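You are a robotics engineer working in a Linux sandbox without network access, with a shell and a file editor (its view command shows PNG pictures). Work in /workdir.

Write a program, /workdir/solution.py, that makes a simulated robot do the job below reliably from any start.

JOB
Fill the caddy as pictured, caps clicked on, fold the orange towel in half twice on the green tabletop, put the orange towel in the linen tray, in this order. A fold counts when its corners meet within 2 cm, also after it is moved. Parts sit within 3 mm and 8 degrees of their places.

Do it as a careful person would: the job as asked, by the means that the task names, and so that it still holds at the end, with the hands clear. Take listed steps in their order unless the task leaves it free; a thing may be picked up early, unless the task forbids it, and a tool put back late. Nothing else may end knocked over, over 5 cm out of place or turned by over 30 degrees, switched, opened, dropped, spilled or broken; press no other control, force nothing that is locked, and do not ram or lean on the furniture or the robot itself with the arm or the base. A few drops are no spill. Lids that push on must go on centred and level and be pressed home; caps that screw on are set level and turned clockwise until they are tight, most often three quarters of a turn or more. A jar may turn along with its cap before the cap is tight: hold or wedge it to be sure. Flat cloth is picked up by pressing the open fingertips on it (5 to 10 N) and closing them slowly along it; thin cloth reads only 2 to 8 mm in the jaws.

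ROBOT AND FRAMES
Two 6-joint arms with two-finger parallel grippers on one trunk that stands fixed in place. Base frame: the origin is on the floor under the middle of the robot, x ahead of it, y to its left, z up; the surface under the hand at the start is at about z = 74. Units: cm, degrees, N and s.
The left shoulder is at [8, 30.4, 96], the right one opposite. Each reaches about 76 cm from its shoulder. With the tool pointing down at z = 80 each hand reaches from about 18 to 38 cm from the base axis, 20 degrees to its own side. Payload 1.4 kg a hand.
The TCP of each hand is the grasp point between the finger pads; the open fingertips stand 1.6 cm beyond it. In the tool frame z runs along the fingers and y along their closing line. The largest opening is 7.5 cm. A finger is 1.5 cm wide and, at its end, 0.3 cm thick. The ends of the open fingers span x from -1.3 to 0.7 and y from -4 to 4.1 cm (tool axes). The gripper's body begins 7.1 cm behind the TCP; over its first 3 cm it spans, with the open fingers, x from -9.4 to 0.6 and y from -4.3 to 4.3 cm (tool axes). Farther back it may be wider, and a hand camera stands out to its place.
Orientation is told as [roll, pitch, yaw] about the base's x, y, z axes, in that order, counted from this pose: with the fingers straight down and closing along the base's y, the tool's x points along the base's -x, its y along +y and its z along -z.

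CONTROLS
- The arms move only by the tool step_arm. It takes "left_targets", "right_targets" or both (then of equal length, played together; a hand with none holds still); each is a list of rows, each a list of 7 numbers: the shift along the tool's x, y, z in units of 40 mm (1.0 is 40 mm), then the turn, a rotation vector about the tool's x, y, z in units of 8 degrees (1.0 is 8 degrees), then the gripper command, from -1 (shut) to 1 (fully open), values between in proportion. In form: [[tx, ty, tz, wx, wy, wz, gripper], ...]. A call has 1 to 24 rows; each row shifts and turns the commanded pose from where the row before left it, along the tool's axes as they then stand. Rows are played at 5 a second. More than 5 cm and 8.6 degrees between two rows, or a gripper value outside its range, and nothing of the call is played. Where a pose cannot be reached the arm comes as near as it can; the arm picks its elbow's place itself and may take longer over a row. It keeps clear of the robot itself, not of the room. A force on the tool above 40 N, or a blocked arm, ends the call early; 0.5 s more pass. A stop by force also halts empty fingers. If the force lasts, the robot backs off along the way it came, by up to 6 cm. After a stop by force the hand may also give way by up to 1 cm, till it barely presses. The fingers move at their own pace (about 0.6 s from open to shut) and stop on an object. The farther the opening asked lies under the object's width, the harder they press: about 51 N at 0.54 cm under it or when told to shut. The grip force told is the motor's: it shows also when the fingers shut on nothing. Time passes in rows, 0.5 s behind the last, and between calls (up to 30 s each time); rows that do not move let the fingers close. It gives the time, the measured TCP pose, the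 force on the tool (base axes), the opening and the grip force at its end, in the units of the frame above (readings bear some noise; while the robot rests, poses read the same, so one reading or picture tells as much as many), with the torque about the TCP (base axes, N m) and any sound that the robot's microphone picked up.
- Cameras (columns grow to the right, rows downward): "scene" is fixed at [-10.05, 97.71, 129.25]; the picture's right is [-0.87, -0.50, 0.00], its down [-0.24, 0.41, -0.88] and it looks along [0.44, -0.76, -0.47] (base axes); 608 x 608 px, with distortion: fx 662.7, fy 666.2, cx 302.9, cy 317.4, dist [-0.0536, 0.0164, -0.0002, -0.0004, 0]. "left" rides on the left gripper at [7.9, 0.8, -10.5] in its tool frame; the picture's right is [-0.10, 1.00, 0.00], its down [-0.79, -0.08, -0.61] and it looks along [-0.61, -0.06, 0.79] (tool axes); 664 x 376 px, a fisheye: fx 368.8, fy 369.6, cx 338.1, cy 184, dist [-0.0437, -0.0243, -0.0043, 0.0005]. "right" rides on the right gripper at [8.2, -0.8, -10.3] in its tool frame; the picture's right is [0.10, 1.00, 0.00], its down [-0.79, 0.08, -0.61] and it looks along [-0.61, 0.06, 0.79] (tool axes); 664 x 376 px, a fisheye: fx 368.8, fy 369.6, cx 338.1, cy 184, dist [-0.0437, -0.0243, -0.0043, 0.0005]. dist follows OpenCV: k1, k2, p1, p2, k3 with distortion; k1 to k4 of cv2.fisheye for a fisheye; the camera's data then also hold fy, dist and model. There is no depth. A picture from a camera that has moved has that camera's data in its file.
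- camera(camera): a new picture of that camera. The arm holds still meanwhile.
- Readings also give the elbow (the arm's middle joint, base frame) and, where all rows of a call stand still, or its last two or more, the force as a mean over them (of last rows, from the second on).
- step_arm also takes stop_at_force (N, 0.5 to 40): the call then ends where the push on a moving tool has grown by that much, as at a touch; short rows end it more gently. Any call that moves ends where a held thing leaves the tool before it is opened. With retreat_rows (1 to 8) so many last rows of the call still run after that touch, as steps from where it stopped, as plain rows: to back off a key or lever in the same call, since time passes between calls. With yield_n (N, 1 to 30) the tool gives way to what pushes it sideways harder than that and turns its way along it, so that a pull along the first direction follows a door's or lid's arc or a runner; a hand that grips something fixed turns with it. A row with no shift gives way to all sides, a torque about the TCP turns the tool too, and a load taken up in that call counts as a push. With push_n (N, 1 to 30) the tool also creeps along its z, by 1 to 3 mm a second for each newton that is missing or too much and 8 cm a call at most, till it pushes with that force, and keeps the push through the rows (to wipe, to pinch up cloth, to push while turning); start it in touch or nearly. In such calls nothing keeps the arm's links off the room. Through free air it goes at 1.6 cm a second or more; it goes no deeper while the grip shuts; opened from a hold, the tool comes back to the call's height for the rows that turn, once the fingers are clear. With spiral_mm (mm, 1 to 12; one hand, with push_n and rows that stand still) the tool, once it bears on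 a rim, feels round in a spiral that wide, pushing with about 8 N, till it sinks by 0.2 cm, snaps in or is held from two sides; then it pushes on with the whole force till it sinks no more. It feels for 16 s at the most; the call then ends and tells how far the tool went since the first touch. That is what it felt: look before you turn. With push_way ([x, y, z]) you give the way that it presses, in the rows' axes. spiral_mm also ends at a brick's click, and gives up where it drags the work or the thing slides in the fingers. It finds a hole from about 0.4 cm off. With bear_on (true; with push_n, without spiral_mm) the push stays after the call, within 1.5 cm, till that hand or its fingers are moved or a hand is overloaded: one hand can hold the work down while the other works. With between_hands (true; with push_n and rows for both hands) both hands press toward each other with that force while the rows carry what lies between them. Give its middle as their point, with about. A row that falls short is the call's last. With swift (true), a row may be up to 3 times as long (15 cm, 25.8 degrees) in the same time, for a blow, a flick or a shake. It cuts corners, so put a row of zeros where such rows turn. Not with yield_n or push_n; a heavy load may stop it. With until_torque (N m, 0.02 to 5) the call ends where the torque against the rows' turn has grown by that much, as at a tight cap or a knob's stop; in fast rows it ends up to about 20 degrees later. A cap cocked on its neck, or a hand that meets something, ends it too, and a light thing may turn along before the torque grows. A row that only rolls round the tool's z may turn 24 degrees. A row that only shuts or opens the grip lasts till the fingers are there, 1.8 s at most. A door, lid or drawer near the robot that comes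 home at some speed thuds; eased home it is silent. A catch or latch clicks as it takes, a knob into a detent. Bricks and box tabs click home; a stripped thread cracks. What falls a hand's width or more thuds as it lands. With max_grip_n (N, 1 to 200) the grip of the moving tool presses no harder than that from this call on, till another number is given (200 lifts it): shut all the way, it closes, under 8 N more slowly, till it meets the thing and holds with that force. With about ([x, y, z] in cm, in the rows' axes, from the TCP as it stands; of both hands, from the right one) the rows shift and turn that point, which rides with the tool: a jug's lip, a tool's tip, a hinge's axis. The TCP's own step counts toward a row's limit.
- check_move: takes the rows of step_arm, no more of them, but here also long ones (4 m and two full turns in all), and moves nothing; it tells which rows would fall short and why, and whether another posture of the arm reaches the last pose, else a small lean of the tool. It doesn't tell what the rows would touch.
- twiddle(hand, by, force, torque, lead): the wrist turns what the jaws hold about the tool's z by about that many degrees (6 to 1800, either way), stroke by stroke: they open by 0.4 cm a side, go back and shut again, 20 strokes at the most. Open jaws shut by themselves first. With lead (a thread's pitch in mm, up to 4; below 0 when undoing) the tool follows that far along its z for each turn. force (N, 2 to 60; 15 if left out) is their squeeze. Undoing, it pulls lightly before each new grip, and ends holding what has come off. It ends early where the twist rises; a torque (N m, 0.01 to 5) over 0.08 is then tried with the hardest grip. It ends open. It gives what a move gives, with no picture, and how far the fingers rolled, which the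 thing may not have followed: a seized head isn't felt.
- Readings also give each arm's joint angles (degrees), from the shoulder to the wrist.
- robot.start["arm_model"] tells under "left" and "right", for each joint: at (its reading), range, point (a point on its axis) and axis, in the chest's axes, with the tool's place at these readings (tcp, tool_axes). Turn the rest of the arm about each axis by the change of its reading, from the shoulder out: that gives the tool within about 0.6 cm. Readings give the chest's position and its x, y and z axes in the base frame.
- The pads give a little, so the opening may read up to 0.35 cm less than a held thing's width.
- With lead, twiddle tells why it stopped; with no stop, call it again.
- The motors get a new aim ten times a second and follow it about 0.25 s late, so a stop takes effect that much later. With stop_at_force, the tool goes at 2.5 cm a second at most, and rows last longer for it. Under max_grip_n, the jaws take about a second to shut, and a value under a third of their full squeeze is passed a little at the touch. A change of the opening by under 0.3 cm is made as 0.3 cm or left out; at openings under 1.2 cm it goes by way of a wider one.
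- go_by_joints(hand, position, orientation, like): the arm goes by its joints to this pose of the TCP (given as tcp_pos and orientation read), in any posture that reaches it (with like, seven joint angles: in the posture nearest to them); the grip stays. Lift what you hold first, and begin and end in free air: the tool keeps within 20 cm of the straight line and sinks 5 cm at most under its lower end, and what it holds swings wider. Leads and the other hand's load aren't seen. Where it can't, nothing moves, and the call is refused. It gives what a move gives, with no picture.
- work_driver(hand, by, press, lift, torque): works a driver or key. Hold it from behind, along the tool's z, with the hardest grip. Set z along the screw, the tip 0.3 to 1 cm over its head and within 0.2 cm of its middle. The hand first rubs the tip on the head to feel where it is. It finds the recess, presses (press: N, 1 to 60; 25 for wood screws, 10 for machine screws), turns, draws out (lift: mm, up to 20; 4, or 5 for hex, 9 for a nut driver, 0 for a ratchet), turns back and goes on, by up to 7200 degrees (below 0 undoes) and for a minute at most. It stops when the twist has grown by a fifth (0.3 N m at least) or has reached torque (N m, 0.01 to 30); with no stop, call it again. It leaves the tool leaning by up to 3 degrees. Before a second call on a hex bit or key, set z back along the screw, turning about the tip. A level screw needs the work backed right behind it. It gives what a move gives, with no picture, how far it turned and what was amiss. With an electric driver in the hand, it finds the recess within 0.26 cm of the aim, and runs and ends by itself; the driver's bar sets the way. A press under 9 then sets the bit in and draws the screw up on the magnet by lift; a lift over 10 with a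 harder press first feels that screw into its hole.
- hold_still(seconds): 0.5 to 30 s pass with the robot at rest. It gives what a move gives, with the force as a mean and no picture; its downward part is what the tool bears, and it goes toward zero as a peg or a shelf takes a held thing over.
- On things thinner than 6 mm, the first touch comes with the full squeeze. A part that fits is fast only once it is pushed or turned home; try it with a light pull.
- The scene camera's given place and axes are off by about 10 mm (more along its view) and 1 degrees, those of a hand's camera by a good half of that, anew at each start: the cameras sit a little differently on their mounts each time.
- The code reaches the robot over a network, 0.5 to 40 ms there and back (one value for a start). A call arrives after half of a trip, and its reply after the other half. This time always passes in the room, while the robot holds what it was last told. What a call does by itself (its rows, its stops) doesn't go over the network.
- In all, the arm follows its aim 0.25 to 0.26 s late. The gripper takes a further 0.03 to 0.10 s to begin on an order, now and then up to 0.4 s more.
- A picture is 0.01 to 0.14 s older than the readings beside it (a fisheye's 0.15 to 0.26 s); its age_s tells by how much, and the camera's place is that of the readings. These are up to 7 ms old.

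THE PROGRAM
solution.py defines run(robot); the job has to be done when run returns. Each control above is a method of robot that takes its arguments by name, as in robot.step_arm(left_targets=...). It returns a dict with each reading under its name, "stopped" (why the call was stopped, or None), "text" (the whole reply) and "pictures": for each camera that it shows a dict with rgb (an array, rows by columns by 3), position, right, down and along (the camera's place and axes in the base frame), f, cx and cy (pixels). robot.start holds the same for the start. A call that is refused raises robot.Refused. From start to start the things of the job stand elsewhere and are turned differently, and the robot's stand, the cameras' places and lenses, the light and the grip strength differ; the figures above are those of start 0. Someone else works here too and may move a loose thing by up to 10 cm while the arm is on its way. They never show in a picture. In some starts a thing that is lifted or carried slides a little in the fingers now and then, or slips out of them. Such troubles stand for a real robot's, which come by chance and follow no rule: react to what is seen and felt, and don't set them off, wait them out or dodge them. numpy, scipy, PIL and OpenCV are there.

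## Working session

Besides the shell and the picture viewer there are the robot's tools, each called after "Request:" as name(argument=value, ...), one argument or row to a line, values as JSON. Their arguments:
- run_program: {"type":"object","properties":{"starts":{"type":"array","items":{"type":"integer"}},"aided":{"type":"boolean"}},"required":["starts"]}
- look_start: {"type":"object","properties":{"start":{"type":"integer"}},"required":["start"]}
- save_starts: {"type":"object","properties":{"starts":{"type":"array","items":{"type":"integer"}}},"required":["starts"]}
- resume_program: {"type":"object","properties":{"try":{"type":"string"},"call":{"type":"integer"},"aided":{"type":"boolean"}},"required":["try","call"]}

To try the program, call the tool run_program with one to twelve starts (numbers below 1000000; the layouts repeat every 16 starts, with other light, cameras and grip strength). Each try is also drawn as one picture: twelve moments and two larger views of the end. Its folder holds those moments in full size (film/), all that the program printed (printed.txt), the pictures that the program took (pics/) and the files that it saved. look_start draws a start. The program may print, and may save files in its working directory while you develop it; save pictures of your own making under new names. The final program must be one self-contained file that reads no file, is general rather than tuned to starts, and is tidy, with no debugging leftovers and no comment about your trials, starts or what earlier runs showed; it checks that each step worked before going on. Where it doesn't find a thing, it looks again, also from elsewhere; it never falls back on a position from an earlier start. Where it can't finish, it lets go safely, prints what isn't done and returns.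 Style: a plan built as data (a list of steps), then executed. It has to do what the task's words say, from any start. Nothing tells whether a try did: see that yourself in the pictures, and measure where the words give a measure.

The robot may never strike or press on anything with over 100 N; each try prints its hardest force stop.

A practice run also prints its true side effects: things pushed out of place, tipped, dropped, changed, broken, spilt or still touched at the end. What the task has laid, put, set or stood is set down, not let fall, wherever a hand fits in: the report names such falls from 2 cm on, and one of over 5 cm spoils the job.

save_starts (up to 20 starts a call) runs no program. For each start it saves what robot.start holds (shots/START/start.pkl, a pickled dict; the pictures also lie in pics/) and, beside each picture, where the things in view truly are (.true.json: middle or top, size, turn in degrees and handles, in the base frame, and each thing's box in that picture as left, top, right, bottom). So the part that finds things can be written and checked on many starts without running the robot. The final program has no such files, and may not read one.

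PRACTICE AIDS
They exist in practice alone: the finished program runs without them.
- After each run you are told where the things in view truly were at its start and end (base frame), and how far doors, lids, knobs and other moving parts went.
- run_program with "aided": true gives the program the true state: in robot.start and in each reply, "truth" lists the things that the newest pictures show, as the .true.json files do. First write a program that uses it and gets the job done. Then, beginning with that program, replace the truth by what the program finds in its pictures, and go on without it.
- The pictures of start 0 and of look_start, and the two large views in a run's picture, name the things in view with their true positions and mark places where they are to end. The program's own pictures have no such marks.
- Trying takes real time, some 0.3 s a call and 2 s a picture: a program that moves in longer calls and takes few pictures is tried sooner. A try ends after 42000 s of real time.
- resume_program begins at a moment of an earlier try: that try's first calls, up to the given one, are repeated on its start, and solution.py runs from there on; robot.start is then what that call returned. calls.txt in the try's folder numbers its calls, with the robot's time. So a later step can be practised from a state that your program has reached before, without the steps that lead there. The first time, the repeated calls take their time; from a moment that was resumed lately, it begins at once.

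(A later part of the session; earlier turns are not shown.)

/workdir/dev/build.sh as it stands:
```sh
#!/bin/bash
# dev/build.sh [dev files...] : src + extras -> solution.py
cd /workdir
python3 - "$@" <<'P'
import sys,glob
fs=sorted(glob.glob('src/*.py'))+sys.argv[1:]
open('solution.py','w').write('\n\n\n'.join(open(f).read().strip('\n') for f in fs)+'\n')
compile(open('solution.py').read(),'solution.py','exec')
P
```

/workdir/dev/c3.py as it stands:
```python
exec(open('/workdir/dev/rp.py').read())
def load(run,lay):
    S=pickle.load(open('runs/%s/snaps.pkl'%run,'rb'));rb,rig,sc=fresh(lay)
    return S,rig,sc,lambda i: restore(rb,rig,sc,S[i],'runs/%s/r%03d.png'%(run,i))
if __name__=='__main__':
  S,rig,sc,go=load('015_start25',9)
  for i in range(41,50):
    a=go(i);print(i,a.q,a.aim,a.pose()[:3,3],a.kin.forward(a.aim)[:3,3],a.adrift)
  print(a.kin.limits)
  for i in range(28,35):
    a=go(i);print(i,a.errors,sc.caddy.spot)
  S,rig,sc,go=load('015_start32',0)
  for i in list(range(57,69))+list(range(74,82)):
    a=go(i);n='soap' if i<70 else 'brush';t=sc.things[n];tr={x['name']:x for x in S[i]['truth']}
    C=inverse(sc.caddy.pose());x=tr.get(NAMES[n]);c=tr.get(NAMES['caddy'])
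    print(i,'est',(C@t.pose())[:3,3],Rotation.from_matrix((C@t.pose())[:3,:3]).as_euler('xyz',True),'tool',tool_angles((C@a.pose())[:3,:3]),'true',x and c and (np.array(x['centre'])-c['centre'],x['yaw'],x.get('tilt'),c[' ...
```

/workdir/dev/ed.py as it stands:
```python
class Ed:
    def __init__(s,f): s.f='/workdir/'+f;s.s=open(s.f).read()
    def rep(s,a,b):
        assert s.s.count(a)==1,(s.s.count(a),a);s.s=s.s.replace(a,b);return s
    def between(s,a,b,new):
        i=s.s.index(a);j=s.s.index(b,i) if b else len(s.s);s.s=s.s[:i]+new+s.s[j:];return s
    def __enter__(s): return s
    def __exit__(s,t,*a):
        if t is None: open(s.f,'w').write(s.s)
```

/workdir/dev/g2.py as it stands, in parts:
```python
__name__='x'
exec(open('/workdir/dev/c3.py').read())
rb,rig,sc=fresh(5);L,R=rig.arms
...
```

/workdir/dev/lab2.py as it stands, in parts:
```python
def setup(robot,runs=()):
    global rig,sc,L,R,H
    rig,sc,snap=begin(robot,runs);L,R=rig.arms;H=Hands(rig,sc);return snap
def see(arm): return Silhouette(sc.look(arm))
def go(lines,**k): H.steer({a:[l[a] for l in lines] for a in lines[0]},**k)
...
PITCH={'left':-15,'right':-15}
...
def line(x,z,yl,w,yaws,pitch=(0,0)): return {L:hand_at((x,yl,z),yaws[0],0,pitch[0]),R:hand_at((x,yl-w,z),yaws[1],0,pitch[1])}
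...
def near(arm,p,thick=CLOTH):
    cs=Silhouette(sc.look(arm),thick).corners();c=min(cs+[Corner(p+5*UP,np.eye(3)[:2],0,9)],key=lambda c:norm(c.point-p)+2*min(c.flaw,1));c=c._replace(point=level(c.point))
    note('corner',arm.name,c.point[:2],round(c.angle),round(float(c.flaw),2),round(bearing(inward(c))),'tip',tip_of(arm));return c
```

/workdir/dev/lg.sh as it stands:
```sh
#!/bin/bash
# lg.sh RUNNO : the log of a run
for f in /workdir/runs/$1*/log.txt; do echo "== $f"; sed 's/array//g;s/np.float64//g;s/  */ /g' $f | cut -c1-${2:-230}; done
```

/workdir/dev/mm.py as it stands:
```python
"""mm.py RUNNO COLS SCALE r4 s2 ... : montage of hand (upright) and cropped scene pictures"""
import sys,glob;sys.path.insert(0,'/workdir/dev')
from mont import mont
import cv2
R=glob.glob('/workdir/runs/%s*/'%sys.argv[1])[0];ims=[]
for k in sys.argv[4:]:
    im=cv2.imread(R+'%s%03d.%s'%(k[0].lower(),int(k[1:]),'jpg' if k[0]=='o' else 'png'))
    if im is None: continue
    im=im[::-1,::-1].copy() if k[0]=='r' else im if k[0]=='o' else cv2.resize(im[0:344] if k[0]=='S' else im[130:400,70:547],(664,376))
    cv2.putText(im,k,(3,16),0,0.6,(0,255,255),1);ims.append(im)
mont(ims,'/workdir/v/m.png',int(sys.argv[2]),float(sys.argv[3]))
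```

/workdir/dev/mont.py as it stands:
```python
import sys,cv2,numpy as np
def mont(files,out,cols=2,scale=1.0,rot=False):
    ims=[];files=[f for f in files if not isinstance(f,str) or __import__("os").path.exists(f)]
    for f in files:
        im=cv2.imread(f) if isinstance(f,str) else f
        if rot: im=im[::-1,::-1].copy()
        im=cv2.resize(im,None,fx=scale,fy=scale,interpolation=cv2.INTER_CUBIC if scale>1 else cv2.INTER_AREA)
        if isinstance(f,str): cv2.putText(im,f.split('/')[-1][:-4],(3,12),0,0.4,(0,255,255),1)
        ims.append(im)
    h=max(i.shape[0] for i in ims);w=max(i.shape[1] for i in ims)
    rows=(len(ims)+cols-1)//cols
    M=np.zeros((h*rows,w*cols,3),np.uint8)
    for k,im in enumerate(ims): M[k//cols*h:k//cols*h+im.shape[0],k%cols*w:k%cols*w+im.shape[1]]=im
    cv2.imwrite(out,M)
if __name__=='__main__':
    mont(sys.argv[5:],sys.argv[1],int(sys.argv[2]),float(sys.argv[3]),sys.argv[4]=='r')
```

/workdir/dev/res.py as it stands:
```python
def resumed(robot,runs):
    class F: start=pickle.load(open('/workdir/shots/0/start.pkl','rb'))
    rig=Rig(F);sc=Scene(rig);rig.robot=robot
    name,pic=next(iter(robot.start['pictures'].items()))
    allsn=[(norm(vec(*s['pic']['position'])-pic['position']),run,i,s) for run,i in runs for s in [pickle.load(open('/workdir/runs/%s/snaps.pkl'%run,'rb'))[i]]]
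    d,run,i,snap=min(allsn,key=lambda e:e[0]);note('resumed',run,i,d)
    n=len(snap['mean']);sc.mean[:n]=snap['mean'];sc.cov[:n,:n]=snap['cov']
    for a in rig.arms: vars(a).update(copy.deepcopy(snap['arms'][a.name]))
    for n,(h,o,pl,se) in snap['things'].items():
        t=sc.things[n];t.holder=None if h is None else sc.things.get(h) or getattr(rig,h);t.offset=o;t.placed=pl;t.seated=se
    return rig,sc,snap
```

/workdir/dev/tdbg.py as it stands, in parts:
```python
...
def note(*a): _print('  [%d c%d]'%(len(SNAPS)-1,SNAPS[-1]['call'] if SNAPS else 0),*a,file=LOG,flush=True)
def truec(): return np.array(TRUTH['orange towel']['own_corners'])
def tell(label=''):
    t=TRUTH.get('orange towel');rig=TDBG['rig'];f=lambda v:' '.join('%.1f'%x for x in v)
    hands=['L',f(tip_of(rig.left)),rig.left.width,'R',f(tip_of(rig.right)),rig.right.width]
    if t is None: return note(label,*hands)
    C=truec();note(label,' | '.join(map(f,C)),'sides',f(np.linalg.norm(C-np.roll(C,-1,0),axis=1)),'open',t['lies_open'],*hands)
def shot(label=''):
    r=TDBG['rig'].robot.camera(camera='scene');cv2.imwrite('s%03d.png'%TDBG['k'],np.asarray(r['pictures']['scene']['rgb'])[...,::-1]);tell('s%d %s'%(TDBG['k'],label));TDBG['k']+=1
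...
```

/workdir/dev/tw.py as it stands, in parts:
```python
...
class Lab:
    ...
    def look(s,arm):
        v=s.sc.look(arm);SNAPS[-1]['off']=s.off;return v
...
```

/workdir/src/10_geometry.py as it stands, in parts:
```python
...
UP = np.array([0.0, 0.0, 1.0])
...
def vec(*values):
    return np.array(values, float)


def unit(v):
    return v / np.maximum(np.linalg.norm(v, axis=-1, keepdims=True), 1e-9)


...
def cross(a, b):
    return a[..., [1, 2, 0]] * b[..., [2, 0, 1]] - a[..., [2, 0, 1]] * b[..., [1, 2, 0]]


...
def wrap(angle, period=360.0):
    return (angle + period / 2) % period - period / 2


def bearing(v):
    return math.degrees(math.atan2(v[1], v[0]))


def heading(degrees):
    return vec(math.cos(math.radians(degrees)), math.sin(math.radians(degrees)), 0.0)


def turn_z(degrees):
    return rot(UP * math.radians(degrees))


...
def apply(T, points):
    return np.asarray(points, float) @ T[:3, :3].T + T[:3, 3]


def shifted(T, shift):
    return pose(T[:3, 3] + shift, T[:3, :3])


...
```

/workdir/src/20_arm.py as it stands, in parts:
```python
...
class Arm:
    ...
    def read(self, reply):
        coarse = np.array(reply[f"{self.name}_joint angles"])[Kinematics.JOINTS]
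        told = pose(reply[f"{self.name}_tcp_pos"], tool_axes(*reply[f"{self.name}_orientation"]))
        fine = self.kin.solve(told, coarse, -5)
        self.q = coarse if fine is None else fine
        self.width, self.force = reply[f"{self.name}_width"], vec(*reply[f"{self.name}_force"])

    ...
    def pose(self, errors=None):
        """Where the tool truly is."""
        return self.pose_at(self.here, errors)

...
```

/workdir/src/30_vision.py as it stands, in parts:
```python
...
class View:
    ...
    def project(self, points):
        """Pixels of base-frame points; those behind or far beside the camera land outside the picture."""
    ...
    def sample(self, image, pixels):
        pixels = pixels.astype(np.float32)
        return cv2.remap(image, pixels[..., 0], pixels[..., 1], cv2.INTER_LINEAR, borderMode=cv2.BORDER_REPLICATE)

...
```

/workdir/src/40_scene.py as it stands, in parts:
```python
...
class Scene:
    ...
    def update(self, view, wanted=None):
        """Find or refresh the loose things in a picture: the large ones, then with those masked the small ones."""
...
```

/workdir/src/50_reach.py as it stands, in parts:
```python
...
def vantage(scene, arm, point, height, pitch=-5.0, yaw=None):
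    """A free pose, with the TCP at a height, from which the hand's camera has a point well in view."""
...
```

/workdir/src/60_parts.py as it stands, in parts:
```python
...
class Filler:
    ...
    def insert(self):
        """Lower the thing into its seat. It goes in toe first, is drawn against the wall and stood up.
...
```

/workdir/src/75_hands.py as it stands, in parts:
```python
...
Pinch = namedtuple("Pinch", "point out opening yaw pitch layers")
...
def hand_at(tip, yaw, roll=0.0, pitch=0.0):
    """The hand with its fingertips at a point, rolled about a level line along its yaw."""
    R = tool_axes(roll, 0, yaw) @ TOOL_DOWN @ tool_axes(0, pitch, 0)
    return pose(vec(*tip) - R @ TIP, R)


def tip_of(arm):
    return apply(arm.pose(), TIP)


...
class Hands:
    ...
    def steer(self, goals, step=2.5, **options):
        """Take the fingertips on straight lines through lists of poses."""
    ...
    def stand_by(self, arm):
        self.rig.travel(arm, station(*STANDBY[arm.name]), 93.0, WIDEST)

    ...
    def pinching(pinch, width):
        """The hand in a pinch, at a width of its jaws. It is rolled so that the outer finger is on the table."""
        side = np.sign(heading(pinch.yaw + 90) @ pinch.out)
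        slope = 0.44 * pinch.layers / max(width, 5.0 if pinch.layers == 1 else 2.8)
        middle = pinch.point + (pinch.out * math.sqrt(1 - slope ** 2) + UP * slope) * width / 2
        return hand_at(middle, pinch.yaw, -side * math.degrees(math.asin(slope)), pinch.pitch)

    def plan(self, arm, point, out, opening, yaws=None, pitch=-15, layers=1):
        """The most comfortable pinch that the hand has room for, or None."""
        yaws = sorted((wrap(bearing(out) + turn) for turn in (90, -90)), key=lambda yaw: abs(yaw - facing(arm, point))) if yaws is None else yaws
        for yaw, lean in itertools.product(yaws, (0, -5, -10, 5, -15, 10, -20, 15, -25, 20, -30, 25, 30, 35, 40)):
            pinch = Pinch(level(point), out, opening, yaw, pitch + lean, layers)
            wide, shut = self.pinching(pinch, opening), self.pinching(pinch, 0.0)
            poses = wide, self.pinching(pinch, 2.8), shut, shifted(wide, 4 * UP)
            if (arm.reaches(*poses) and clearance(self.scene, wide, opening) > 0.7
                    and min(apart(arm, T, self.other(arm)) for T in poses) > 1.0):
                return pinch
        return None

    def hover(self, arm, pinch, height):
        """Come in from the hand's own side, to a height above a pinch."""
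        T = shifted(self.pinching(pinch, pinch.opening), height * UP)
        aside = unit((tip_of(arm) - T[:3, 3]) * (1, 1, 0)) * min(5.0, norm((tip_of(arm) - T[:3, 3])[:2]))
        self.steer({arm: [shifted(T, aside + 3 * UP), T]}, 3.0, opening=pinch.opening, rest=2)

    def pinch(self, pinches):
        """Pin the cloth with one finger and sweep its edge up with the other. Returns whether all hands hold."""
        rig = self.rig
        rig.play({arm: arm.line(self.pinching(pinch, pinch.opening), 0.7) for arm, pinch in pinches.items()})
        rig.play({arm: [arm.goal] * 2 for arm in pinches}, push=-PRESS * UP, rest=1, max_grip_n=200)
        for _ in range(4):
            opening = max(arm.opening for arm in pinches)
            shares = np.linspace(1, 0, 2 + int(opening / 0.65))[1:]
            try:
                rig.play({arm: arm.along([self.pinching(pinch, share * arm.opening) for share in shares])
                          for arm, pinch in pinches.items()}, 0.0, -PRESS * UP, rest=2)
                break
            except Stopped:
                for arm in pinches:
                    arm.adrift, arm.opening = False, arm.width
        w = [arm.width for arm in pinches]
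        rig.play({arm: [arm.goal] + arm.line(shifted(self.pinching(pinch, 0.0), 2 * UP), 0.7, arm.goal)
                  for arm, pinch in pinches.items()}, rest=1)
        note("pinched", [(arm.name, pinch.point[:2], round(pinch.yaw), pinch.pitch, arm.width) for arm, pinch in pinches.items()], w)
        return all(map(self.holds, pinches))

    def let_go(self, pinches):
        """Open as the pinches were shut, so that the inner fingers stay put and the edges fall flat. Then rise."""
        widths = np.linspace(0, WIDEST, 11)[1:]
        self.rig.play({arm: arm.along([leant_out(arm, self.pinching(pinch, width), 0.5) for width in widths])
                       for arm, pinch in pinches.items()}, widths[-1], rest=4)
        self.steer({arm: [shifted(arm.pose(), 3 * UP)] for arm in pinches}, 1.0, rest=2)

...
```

Request:
resume_program(
  try="040_start5",
  call=141,
  aided=true,
)

```text
start 5: the program ran to its end; ended at 253 s after 11 calls; force stops 0; side effects: none; picture: runs/044_start5/film.png
truly, at the start (base frame, cm): shampoo bottle middle [40.8, 48.7, 79.1], turned -102.0 degrees; shower gel bottle middle [39.7, 38.6, 79.1], turned -61.0 degrees; conditioner bottle middle [42.8, 18.5, 79.1], turned 176.0 degrees; tooth mug middle [32.6, 51.9, 77.5], turned 15.0 degrees; guest soap middle [33.6, 62.7, 75.1], turned -150.0 degrees; small nail brush middle [26.9, 22.4, 75.2], turned -50.0 degrees; shower coin middle [42.4, 28.9, 75.8], turned -113.0 degrees; blue bottle cap middle [49.3, 56.6, 75.0], turned 50.0 degrees; green bottle cap middle [35.4, 31.1, 75.0], turned 165.0 degrees; pink bottle cap middle [29.6, 39.9, 75.0], turned 172.0 degrees; orange towel middle [50.1, -6.4, 76.1], its own corners [[49.3, -0.8, 74.2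], [58.5, -14.3, 74.3], [51.1, -19.2, 75.3], [43.6, 4.9, 74.3]], 26% lying open; green tabletop top [57.0, 4.0, 74.0], turned 90.0 degrees; kit basket top [39.9, -37.8, 74.4], turned -92.0 degrees; token holder middle [42.6, 28.8, 74.7], turned -113.0 degrees; linen tray middle [39.9, -37.8, 76.2], turned -92.0 degrees
truly, at the end (base frame, cm): shampoo bottle middle [40.8, 48.7, 79.1], turned -102.0 degrees; shower gel bottle middle [39.7, 38.6, 79.1], turned -61.0 degrees; conditioner bottle middle [42.8, 18.5, 79.1], turned 176.0 degrees; tooth mug middle [32.6, 51.9, 77.5], turned 15.0 degrees; guest soap middle [33.6, 62.7, 75.1], turned -150.0 degrees; small nail brush middle [26.9, 22.4, 75.2], turned -50.0 degrees; blue bottle cap middle [49.3, 56.6, 75.0], turned 50.0 degrees; green bottle cap middle [35.4, 31.1, 75.0], turned 165.0 degrees; pink bottle cap middle [29.6, 39.9, 75.0], turned 172.0 degrees; orange towel middle [43.9, -6.7, 74.6], its own corners [[57.4, 6.5, 75.2], [56.7, 6.9, 74.3], [27.5, 3.3, 74.5], [28.5, 2.8, 75.0]], 50% lying open; green tabletop top [57.0, 4.0, 74.0], turned 90.0 degrees; kit basket top [39.9, -37.8, 74.4], turned -92.0 degrees; linen tray middle [39.9, -37.8, 76.2], turned -92.0 degrees; shower caddy middle [55.0, 41.5, 75.7], turned -90.0 degrees
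```

```bash
cd /workdir && dev/lg.sh 044 400; python3 dev/mm.py 044 4 0.6 s0 s1 r0 r1 2>/dev/null
```

```text
== /workdir/runs/044_start5/log.txt
 [-1 c0] resumed 040_start5 13 0.024494897427830533
 [-1 c0] s0 pressed 29.6 8.8 74.8 | 29.0 8.3 74.2 | 31.0 -21.3 74.5 | 31.6 -20.3 74.9 sides 1.0 29.7 1.2 29.2 open 0.51 L 34.3 2.5 74.8 7.49 R 50.6 -18.4 74.2 7.49
 [-1 c0] s1 turned 57.5 5.8 75.0 | 56.8 6.3 74.3 | 27.4 3.1 74.5 | 28.4 2.6 75.0 sides 1.1 29.6 1.2 29.3 open 0.49 L 53.2 0.4 75.7 7.49 R 33.6 -16.3 74.6 7.49
 [-1 c0] 57.4 6.5 75.2 | 56.7 6.9 74.3 | 27.5 3.3 74.5 | 28.5 2.8 75.0 sides 1.2 29.4 1.2 29.1 open 0.5 L 54.4 -0.3 79.3 7.49 R 33.5 -15.8 79.9 7.49
 [0 c151] corner left [28.52 1.58] 93 0.52 -37 tip [32.04 5.03 80.43]
 [1 c152] corner right [ 29.95 -21.5 ] 89 0.29 47 tip [ 31.85 -19.15 79.68]
```

View /workdir/v/m.png

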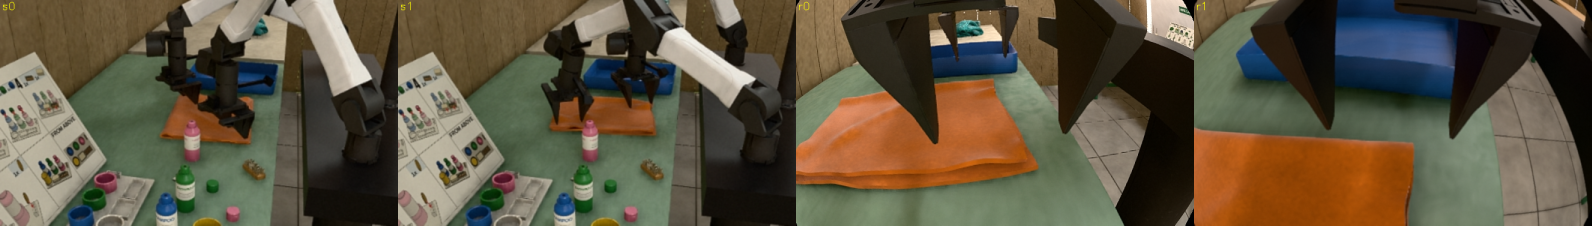

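```bash
cd /workdir
cat > dev/e25.py <<'EOF'
def body(robot):
    setup(robot,['044_start5']);PITCH.update(left=-25,right=-8)
    def tails(B,t=1): return {a:near(a,B[a],t).point for a in (L,R)}
    def pinches(B,d,z,way,opening=6.8,side=1.8):
        u=unit(B[L]-B[R]);f=cross(u,UP)
        return {a:Pinch(B[a]+way*d*f-a.side*side*u+z*UP,-way*f,opening,bearing(f)-90,PITCH[a.name],2) for a in (L,R)}
    def at(B,d,z,way,roll=0): return {a:hand_at(p.point,p.yaw,roll,p.pitch) for a,p in pinches(B,d,z,way).items()}
    A={L:vec(28.5,1.6,74),R:vec(29.95,-21.5,74)};D=5.3
    P=pinches(A,D,0,1);go([{a:shifted(H.pinching(p,p.opening),2.5*UP) for a,p in P.items()}],opening=6.8,rest=2)
    H.pinch(P);see(L);see(R);tell()
    go([at(A,4,6,1,10),at(A,1,10,1)],step=1.2,rest=2);shot('drawn');see(L);see(R)
    go([at(A,7,9.5,1),at(A,11,7,1)],step=1.2,rest=2);shot()
    f=cross(unit(A[L]-A[R]),UP);B=tails({a:A[a]+19*f for a in A})
    go([at(B,D-1,4,-1)],step=1.2,rest=2);B=tails(B);tell()
    Q=pinches(B,D-3,1.3,-1);go([{a:H.pinching(q,0) for a,q in Q.items()}],step=0.8,rest=1);see(L);H.let_go(Q);shot('over')
    tails({a:B[a]+3*f for a in B},2)
EOF
dev/build.sh dev/dbg.py dev/res.py dev/tdbg.py dev/lab2.py dev/e25.py
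```

```text
(no output)
```

Request:
resume_program(
  try="044_start5",
  call=152,
  aided=true,
)

```text
start 5: the program ran to its end; ended at 281 s after 27 calls; force stops 2, the hardest at 40 N; side effects: none; picture: runs/045_start5/film.png
truly, at the start (base frame, cm): shampoo bottle middle [40.8, 48.7, 79.1], turned -102.0 degrees; shower gel bottle middle [39.7, 38.6, 79.1], turned -61.0 degrees; conditioner bottle middle [42.8, 18.5, 79.1], turned 176.0 degrees; tooth mug middle [32.6, 51.9, 77.5], turned 15.0 degrees; guest soap middle [33.6, 62.7, 75.1], turned -150.0 degrees; small nail brush middle [26.9, 22.4, 75.2], turned -50.0 degrees; shower coin middle [42.4, 28.9, 75.8], turned -113.0 degrees; blue bottle cap middle [49.3, 56.6, 75.0], turned 50.0 degrees; green bottle cap middle [35.4, 31.1, 75.0], turned 165.0 degrees; pink bottle cap middle [29.6, 39.9, 75.0], turned 172.0 degrees; orange towel middle [50.1, -6.4, 76.1], its own corners [[49.3, -0.8, 74.2], [58.5, -14.3, 74.3], [51.1, -19.2, 75.3], [43.6, 4.9, 74.3]], 26% lying open; green tabletop top [57.0, 4.0, 74.0], turned 90.0 degrees; kit basket top [39.9, -37.8, 74.4], turned -92.0 degrees; token holder middle [42.6, 28.8, 74.7], turned -113.0 degrees; linen tray middle [39.9, -37.8, 76.2], turned -92.0 degrees
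truly, at the end (base frame, cm): shampoo bottle middle [40.8, 48.7, 79.1], turned -102.0 degrees; shower gel bottle middle [39.7, 38.6, 79.1], turned -61.0 degrees; conditioner bottle middle [42.8, 18.5, 79.1], turned 176.0 degrees; tooth mug middle [32.6, 51.9, 77.5], turned 15.0 degrees; guest soap middle [33.6, 62.7, 75.1], turned -150.0 degrees; small nail brush middle [26.9, 22.4, 75.2], turned -50.0 degrees; blue bottle cap middle [49.3, 56.6, 75.0], turned 50.0 degrees; green bottle cap middle [35.4, 31.1, 75.0], turned 165.0 degrees; pink bottle cap middle [29.6, 39.9, 75.0], turned 172.0 degrees; orange towel middle [49.8, -6.9, 75.2], its own corners [[59.3, 4.0, 75.1], [58.8, 4.9, 74.3], [53.0, 5.2, 76.0], [55.4, 4.2, 76.1]], 27% lying open; green tabletop top [57.0, 4.0, 74.0], turned 90.0 degrees; linen tray middle [39.9, -37.8, 76.2], turned -92.0 degrees; shower caddy middle [55.0, 41.5, 75.7], turned -90.0 degrees
```

```bash
cd /workdir && dev/lg.sh 045 400; python3 dev/mm.py 045 4 0.6 r0 r1 r2 r3 r4 r5 r8 s2 r9 r10 2>/dev/null
```

```text
== /workdir/runs/045_start5/log.txt
 [-1 c0] resumed 044_start5 1 0.029999999999997584
 [-1 c0] REPLY t 260.0 {'stopped in row 8 (right hand)': 'the force on the tool passed its limit at 40 N (the readings are from after the stop); the commanded pose is now the measured one'}
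 [-1 c0] REPLY t 261.1 {'stopped in row 3 (right hand)': 'the force on the tool passed its limit at 40 N (the readings are from after the stop); the commanded pose is now the measured one'}
 [-1 c0] pinched [('left', ([33.9 , 0.14]), -86, -25, 0.57), ('right', ([ 35.13, -19.37]), -86, -8, 0.95)] [0.57, 1.1]
 [1 c161] 55.8 6.0 75.1 | 55.0 6.6 74.3 | 32.0 3.5 75.4 | 31.1 2.8 78.7 sides 1.3 23.2 3.5 25.2 open 0.43 L 33.3 0.2 75.6 0.57 R 35.5 -19.3 76.1 0.95
 [1 c161] s0 drawn 51.9 5.1 75.2 | 51.2 5.8 74.3 | 29.1 3.2 83.9 | 29.1 2.5 87.4 sides 1.3 24.2 3.6 26.0 open 0.41 L 30.4 0.2 84.2 0.57 R 31.1 -19.8 83.9 0.95
 [3 c165] APART 1.905773888893112
 [3 c165] s1 52.0 5.1 75.2 | 51.2 5.8 74.3 | 38.3 4.1 80.5 | 38.5 3.5 84.0 sides 1.4 14.4 3.6 16.2 open 0.31 L 39.7 0.8 80.8 0.57 R 41.1 -19.3 80.6 0.95
 [4 c168] corner left [47.46 2.79] 0 9.0 45 tip [39.69 0.79 80.85]
 [5 c169] corner right [ 53.45 -21. ] 76 0.81 143 tip [ 41.09 -19.29 80.61]
 [6 c171] corner left [51.55 3.48] 131 1.62 -104 tip [43.79 -0.13 78.15]
 [7 c172] corner right [ 54.38 -20.88] 82 0.58 144 tip [ 49.08 -20.17 78.08]
 [7 c172] 51.7 5.2 75.1 | 50.9 5.8 74.3 | 42.1 3.3 77.9 | 42.3 2.7 81.3 sides 1.3 9.8 3.5 11.5 open 0.27 L 43.8 -0.1 78.2 0.57 R 49.1 -20.2 78.1 0.91
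 [8 c174] s2 over 59.3 4.0 75.1 | 58.8 4.9 74.3 | 53.0 5.2 76.0 | 55.4 4.2 76.1 sides 1.3 6.1 2.6 4.0 open 0.27 L 52.9 2.3 78.9 7.49 R 55.7 -19.3 77.8 7.49
 [9 c178] corner left [54.54 3.67] 0 9.0 45 tip [52.9 2.25 78.92]
 [10 c179] corner right [ 55.12 -23.39] 78 0.65 113 tip [ 55.69 -19.26 77.79]
```

View /workdir/v/m.png

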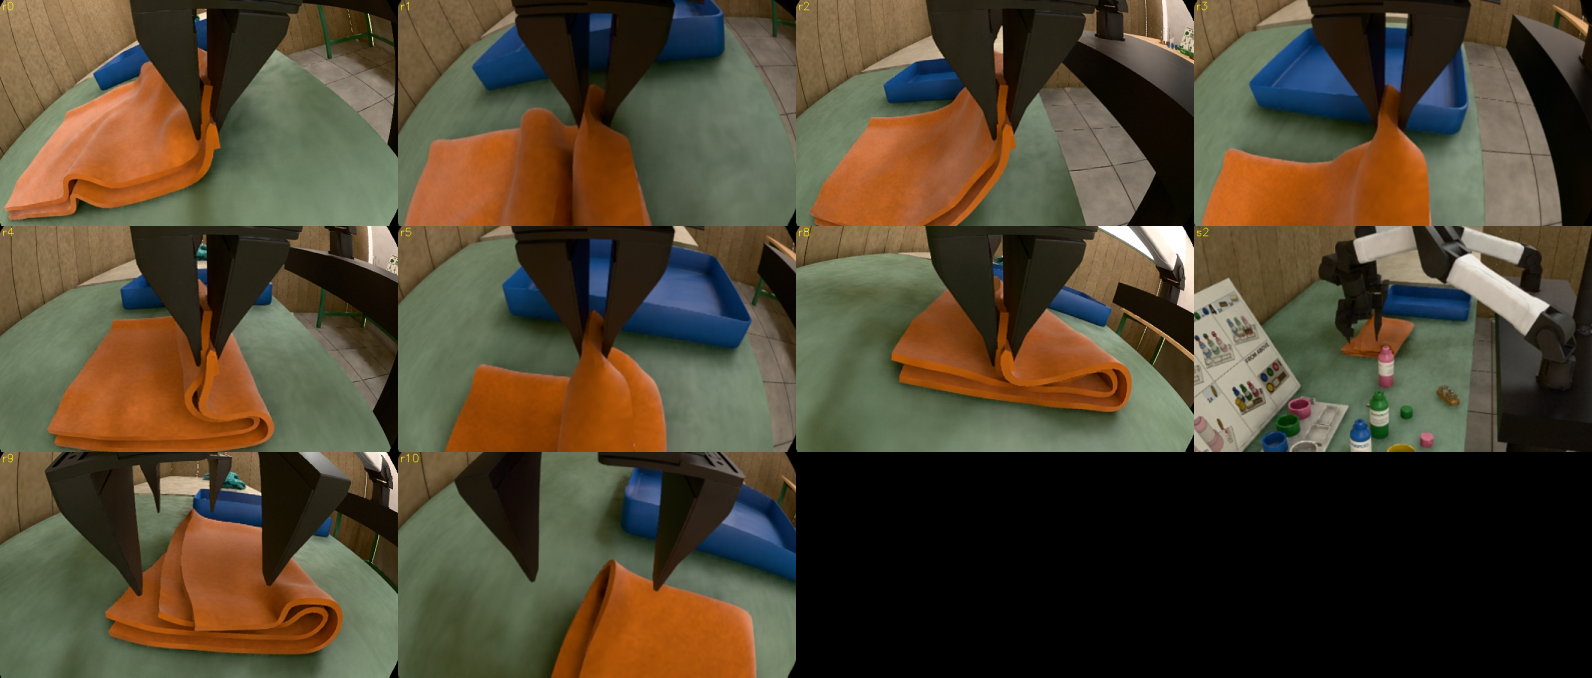

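```bash
cd /workdir
python3 - <<'EOF'
import sys;sys.path.insert(0,'dev')
from ed import Ed
with Ed('src/75_hands.py') as e:
    e.rep("5.0 if pinch.layers == 1 else 2.8)","4.4)")
    e.rep("self.pinching(pinch, 2.8), shut","shut")
    e.rep("opening / 0.65","opening / 0.45")
    e.rep('''                for arm in pinches:
                    arm.adrift''','''                for arm in pinches:
                    note("STOP", arm.name, arm.force, arm.width, tip_of(arm))
                    arm.adrift''')
s=open('dev/e25.py').read()
a=s.index('    def tails');b=s.index('    A={L')
open('dev/lab2.py','a').write(''.join(l[4:]+'\n' for l in s[a:b].splitlines()))
EOF
cat > dev/e25.py <<'EOF'
def body(robot):
    setup(robot,['044_start5']);PITCH.update(left=-25,right=-8)
    A={L:vec(28.5,1.6,74),R:vec(29.95,-21.5,74)};D=5.3;u=unit(A[L]-A[R]);A[R]+=1.7*u;h=24.7
    P=pinches(A,D,0,1);go([{a:shifted(H.pinching(p,p.opening),2.5*UP) for a,p in P.items()}],opening=6.8,rest=2)
    H.pinch(P);see(L);see(R);tell()
    go([at(A,6,8,1,10),at(A,12,20,1),at(A,12,h+2,1),at(A,3,h+2,1)],step=1.5,rest=8);shot('hang')
    go([at(A,3,h+0.8,1),at(A,11,h-2.2,1)],step=1.5);shot()
    go([at(A,19,h-8.7,1),at(A,21,h-13,1)],step=1.5);shot()
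    go([at(A,16,10,1),at(A,13,8,1)],step=1.2,rest=2)
    f=cross(u,UP);B=tails({a:A[a]+3*f for a in A});B[R]+=1.7*u;tell()
    go([at(B,D+1.2,5,1,8)],step=1.2,rest=2);B=tails(B);B[R]+=1.7*u;tell()
    Q=pinches(B,D,2.3,1);go([{a:H.pinching(q,0) for a,q in Q.items()}],step=0.8,rest=1);see(L);H.let_go(Q);shot('over')
    tails(B,2)
EOF
dev/build.sh dev/dbg.py dev/res.py dev/tdbg.py dev/lab2.py dev/e25.py
```

```text
(no output)
```

Request:
resume_program(
  try="044_start5",
  call=152,
  aided=true,
)

```text
start 5: the program ran to its end; ended at 289 s after 27 calls; force stops 0; side effects: none; picture: runs/046_start5/film.png
truly, at the start (base frame, cm): shampoo bottle middle [40.8, 48.7, 79.1], turned -102.0 degrees; shower gel bottle middle [39.7, 38.6, 79.1], turned -61.0 degrees; conditioner bottle middle [42.8, 18.5, 79.1], turned 176.0 degrees; tooth mug middle [32.6, 51.9, 77.5], turned 15.0 degrees; guest soap middle [33.6, 62.7, 75.1], turned -150.0 degrees; small nail brush middle [26.9, 22.4, 75.2], turned -50.0 degrees; shower coin middle [42.4, 28.9, 75.8], turned -113.0 degrees; blue bottle cap middle [49.3, 56.6, 75.0], turned 50.0 degrees; green bottle cap middle [35.4, 31.1, 75.0], turned 165.0 degrees; pink bottle cap middle [29.6, 39.9, 75.0], turned 172.0 degrees; orange towel middle [50.1, -6.4, 76.1], its own corners [[49.3, -0.8, 74.2], [58.5, -14.3, 74.3], [51.1, -19.2, 75.3], [43.6, 4.9, 74.3]], 26% lying open; green tabletop top [57.0, 4.0, 74.0], turned 90.0 degrees; kit basket top [39.9, -37.8, 74.4], turned -92.0 degrees; token holder middle [42.6, 28.8, 74.7], turned -113.0 degrees; linen tray middle [39.9, -37.8, 76.2], turned -92.0 degrees
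truly, at the end (base frame, cm): shampoo bottle middle [40.8, 48.7, 79.1], turned -102.0 degrees; shower gel bottle middle [39.7, 38.6, 79.1], turned -61.0 degrees; conditioner bottle middle [42.8, 18.5, 79.1], turned 176.0 degrees; tooth mug middle [32.6, 51.9, 77.5], turned 15.0 degrees; guest soap middle [33.6, 62.7, 75.1], turned -150.0 degrees; small nail brush middle [26.9, 22.4, 75.2], turned -50.0 degrees; blue bottle cap middle [49.3, 56.6, 75.0], turned 50.0 degrees; green bottle cap middle [35.4, 31.1, 75.0], turned 165.0 degrees; pink bottle cap middle [29.6, 39.9, 75.0], turned 172.0 degrees; orange towel middle [42.1, -7.6, 75.3], its own corners [[34.2, 2.8, 74.3], [32.3, 3.1, 74.4], [32.7, 2.4, 75.0], [34.2, 2.3, 76.4]], 28% lying open; green tabletop top [57.0, 4.0, 74.0], turned 90.0 degrees; kit basket top [39.9, -37.8, 74.4], turned -92.0 degrees; linen tray middle [39.9, -37.8, 76.2], turned -92.0 degrees
```

```bash
cd /workdir && dev/lg.sh 046 300; python3 dev/mm.py 046 4 0.6 r0 r1 s0 s1 s2 r2 r3 r6 r7 r8 2>/dev/null
```

```text
== /workdir/runs/046_start5/log.txt
 [-1 c0] resumed 044_start5 1 0.028284271247458786
 [-1 c0] APART 0.6601166605192706
 [-1 c0] pinched [('left', ([33.9 , 0.14]), -86, -25, 0.61), ('right', ([ 35.02, -17.67]), -86, -8, 0.8)] [0.68, 1.1]
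 [1 c159] 55.6 6.7 75.2 | 54.8 7.2 74.3 | 32.5 3.4 76.1 | 32.0 2.7 79.3 sides 1.3 22.7 3.3 24.3 open 0.42 L 33.8 0.1 76.1 0.61 R 35.2 -17.8 76.0 0.8
 [1 c159] APART 0.2574871351509897
 [1 c159] s0 hang 33.4 2.6 74.5 | 30.4 3.2 74.3 | 30.6 2.5 100.3 | 30.7 1.9 103.6 sides 3.1 26.0 3.4 29.2 open 0.09 L 32.0 -0.2 100.5 0.61 R 33.1 -17.9 100.8 0.8
 [1 c159] APART 0.25290890567491
 [1 c159] s1 34.1 2.9 74.3 | 32.5 3.5 74.4 | 38.4 3.5 96.2 | 38.5 2.9 99.4 sides 1.7 22.6 3.3 25.5 open 0.15 L 39.8 0.4 96.4 0.61 R 41.1 -17.4 96.5 0.8
 [1 c159] APART 0.30512502414790643
 [1 c159] s2 34.2 2.8 74.3 | 32.4 3.1 74.4 | 48.9 4.1 85.7 | 49.0 3.5 89.0 sides 1.8 20.0 3.4 20.9 open 0.31 L 49.9 0.8 86.2 0.61 R 51.1 -16.7 85.7 0.8
 [1 c159] APART 0.08507439096735282
 [2 c168] corner left [33.37 1.18] 81 0.99 -37 tip [41.68 0.64 81.9 ]
 [3 c169] corner right [ 36.24 -22.32] 99 0.85 53 tip [ 42.68 -17.37 81.79]
 [3 c169] 34.2 2.8 74.3 | 32.3 3.1 74.4 | 40.3 4.0 81.8 | 40.4 3.4 85.0 sides 1.9 10.9 3.3 12.4 open 0.28 L 41.7 0.6 81.9 0.61 R 42.7 -17.4 81.8 0.8
 [3 c169] APART 0.6028057589437305
 [4 c171] corner left [33.57 1.29] 76 0.7 -45 tip [39.63 0.2 78.88]
 [5 c172] corner right [ 36.38 -22.35] 98 0.67 53 tip [ 41.71 -18.14 78.83]
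 [5 c172] 34.2 2.8 74.3 | 32.3 3.1 74.4 | 38.1 3.6 78.8 | 37.9 2.9 82.0 sides 1.9 7.3 3.3 8.5 open 0.28 L 39.6 0.2 78.9 0.61 R 41.7 -18.1 78.8 0.8
 [5 c172] APART 1.0155136128892581
 [6 c174] APART 1.4443834836661846
 [6 c174] s3 over 34.2 2.8 74.3 | 32.3 3.1 74.4 | 32.7 2.4 75.0 | 34.2 2.3 76.4 sides 1.9 1.0 2.1 2.2 open 0.28 L 34.9 0.2 79.4 7.49 R 37.5 -18.8 79.9 7.49
 [7 c178] corner left [33.57 1.29] 0 9.0 45 tip [34.92 0.18 79.37]
 [8 c179] corner right [ 39.54 -23.78] 98 0.94 105 tip [ 37.47 -18.76 79.85]
```

View /workdir/v/m.png

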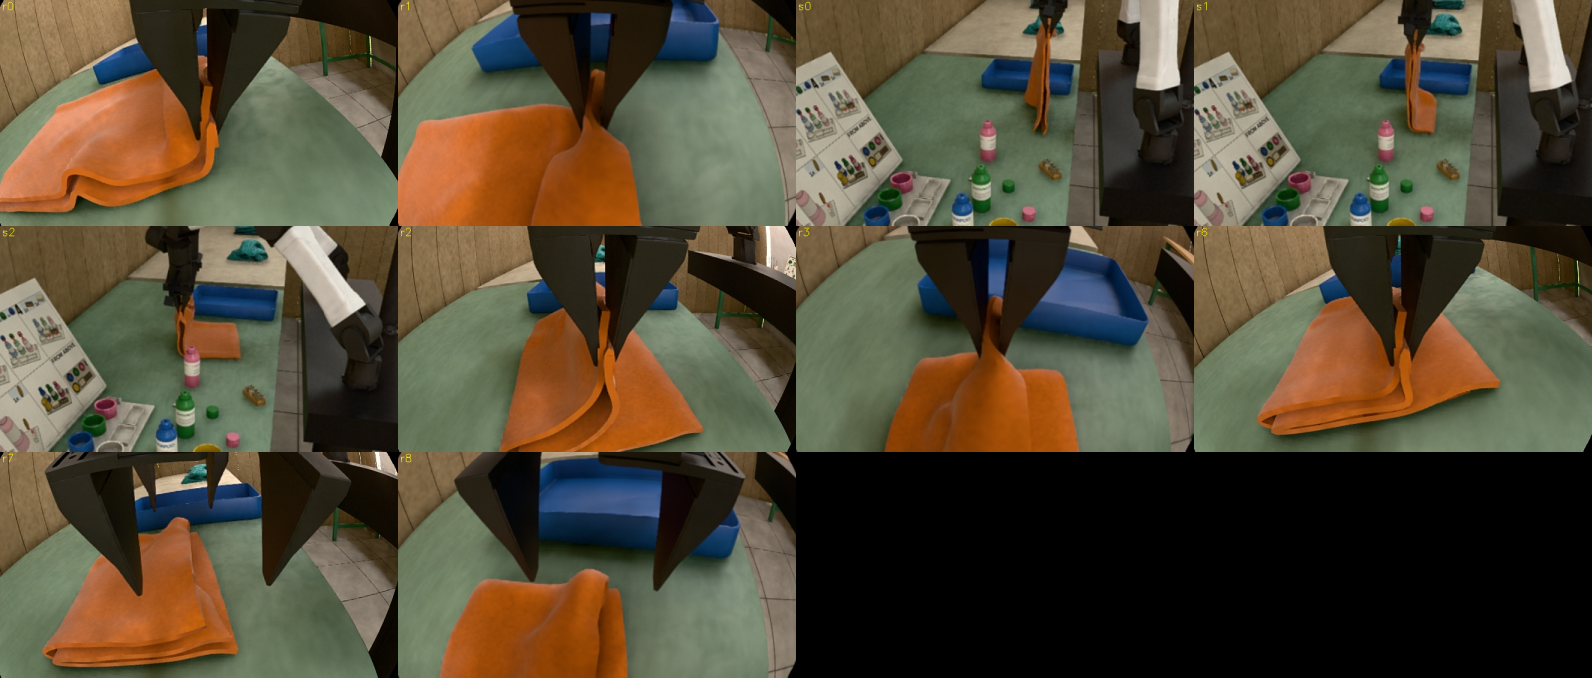

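```bash
cd /workdir
python3 - <<'EOF'
import cv2,numpy as np
def crop(f,x0,y0,w,h,s): 
    im=cv2.imread(f)[::-1,::-1][y0:y0+h,x0:x0+w];return cv2.resize(im,None,fx=s,fy=s,interpolation=cv2.INTER_CUBIC)
a=crop('runs/046_start5/r006.png',80,170,440,170,1.8);b=crop('runs/046_start5/r007.png',40,206,440,170,1.8)
c=crop('runs/045_start5/r009.png',150,200,440,170,1.8);d=crop('runs/046_start5/r000.png',0,196,440,170,1.8)
im=np.vstack([np.hstack([a,b]),np.hstack([c,d])]).astype(float)
cv2.imwrite('v/m.png',np.clip(im+1.5*(im-cv2.GaussianBlur(im,(0,0),6)),0,255))
EOF
```

```text
[ WARN:0@0.303] global loadsave.cpp:1063 imwrite_ Unsupported depth image for selected encoder is fallbacked to CV_8U.
```

View /workdir/v/m.png

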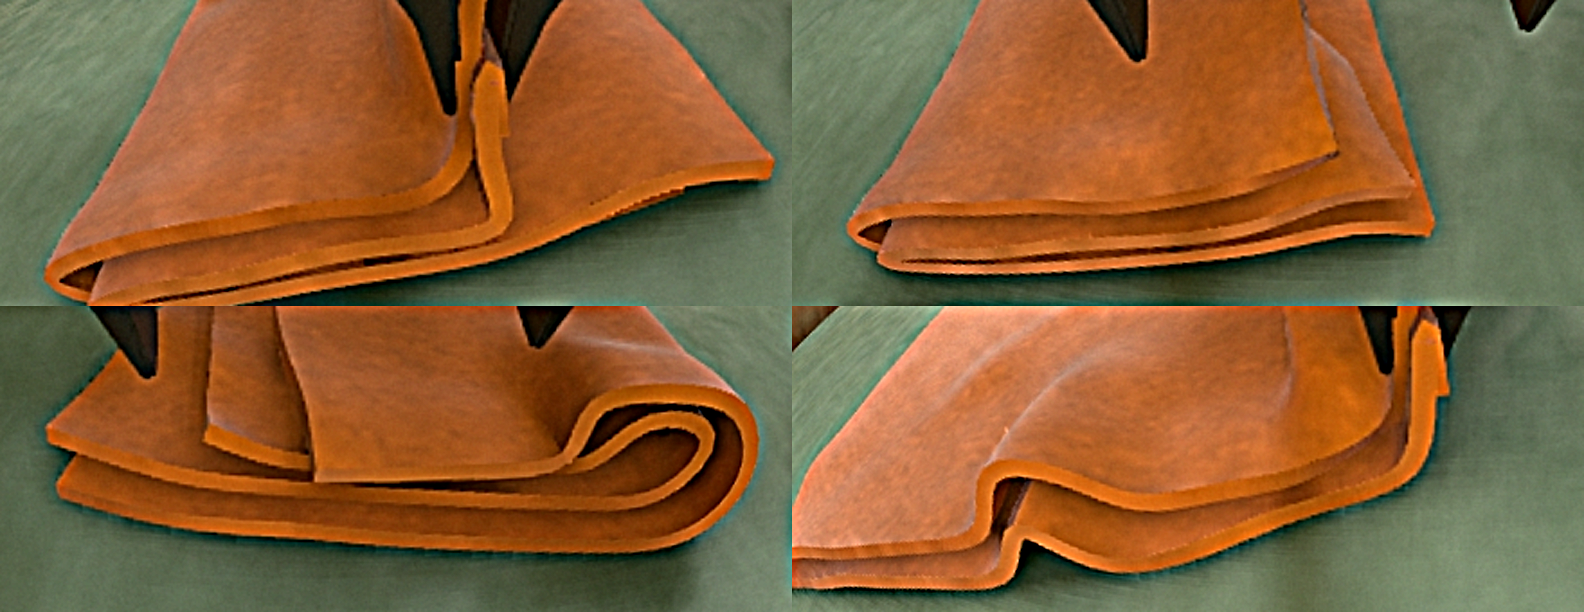

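```bash
cd /workdir && cat > dev/side.py <<'EOF'
"""side.py RUN LAYOUT snaps... : left-camera pictures rectified onto the open side's plane (x to the left), true corners marked"""
import sys;__name__='x';exec(open('/workdir/dev/c3.py').read())
run=glob.glob('runs/%s*'%sys.argv[1])[0][5:];S,rig,sc,go=load(run,int(sys.argv[2]));ims=[];K=36
for i in map(int,sys.argv[3:]):
    arm=go(i);v=sc.look(arm);t=[t for t in S[i]['truth'] if t['name']=='orange towel'][0];C=np.array(t['own_corners'])+(1.15,-1.5,0)
    x0=C[:,0].min()-2;y0=C[:,1].mean();X,Z=np.meshgrid(x0+np.arange(22*K)[::-1]/K,80-np.arange(7*K)/K)
    im=v.sample(v.rgb,v.project(np.stack([X,y0+0.07*(X-x0),Z],-1)))[...,::-1];im=np.ascontiguousarray(np.clip(im+1.2*(im-cv2.GaussianBlur(im,(0,0),6)),0,255).astype(np.uint8))
    for x in range(int(x0)+1,int(x0)+22): u=int((x0+22-x)*K);cv2.line(im,(u,7*K-8),(u,7*K),(255,255,255));x%5 or cv2.putText(im,str(x),(u-8,7*K-10),0,0.4,(255,255,255))
    for c in C: cv2.circle(im,(int((x0+22-c[0])*K),int((80-c[2])*K)),3,(255,0,0),-1)
    ims.append(im)
if len(ims)%2: ims.append(ims[0]*0)
cv2.imwrite('v/m.png',np.vstack([np.hstack(ims[i:i+2]) for i in range(0,len(ims),2)]))
EOF
python3 dev/side.py 046 5 2 4 6 7
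```

```text
(no output)
```

View /workdir/v/m.png

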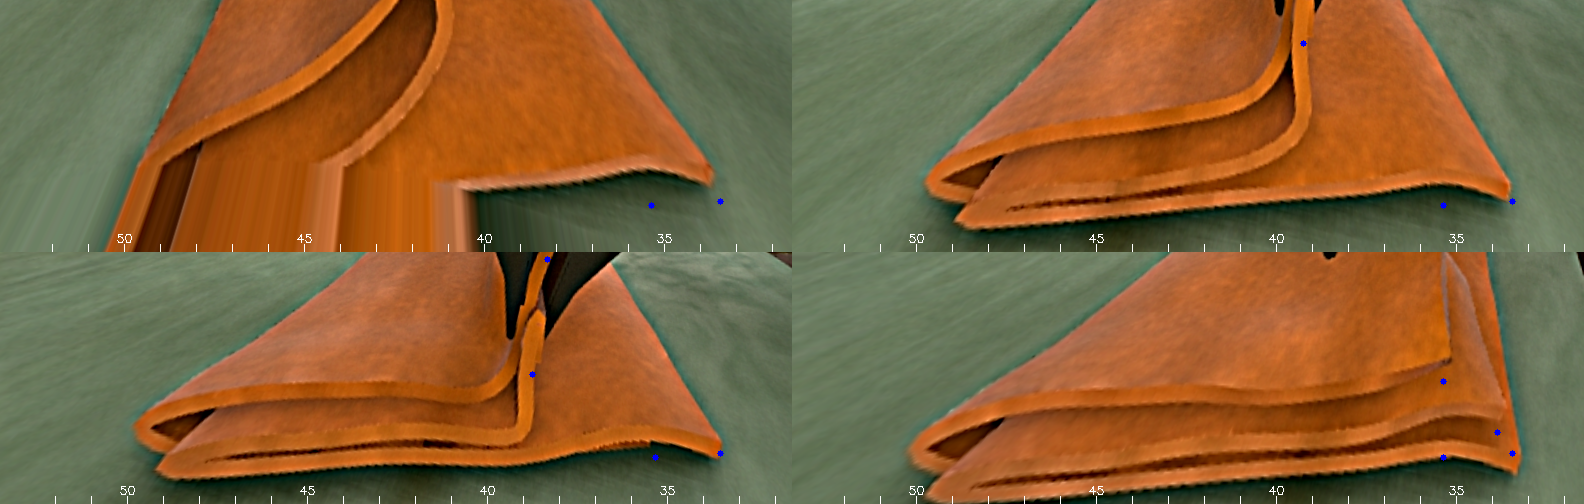

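```bash
cd /workdir
cat > dev/e26.py <<'EOF'
def body(robot):
    setup(robot,['046_start5'])
    H.steer({L:[shifted(L.pose(),(0,3,12))],R:[shifted(R.pose(),(0,0,8))]});H.stand_by(L)
    c=vec(33.7,0.9,74);f=heading(6);u=heading(96)
    p=H.plan(R,c+5.3*f-2.2*u,-f,7.5,[-84,-60],-10,3.4);note(p);H.hover(R,p,3.5);see(R)
    H.pinch({R:p});see(R);tell()
    H.steer({R:[hand_at(c+(8,-6,12),-80),hand_at(c+(9,-13,30),-70),hand_at(c+(9,-13,34),-70)]},1.5,rest=5);shot('hang')
    T=sc.tray.pose();yaw=wrap(sc.tray.spot[2],180);T=pose(T[:3,3],turn_z(yaw));note(sc.tray.spot)
    end=apply(T,(-10.3,-2,0.4));d=turn_z(yaw)@unit(vec(12.5-2.2,7.5-5.3+1,0));h=25
    def at(s,z): return hand_at(end+s*d+z*UP,yaw,0,0)
    H.steer({R:[at(h,34)]},2,rest=8);shot('over')
    H.steer({R:[at(h,h+1),at(h-7,h-3),at(h-14,h-9)]},1.2);shot()
    H.steer({R:[at(3,7),at(0,2.6)]},1.2);shot();see(R)
    H.let_go({R:Pinch(end+2.0*UP,heading(yaw-90),7,yaw,0,2)});shot('free')
    H.steer({R:[shifted(R.pose(),6*UP),vantage(sc,R,end,86,0,0)]},rest=2);see(R)
EOF
dev/build.sh dev/dbg.py dev/res.py dev/tdbg.py dev/lab2.py dev/e26.py
```

```text
(no output)
```

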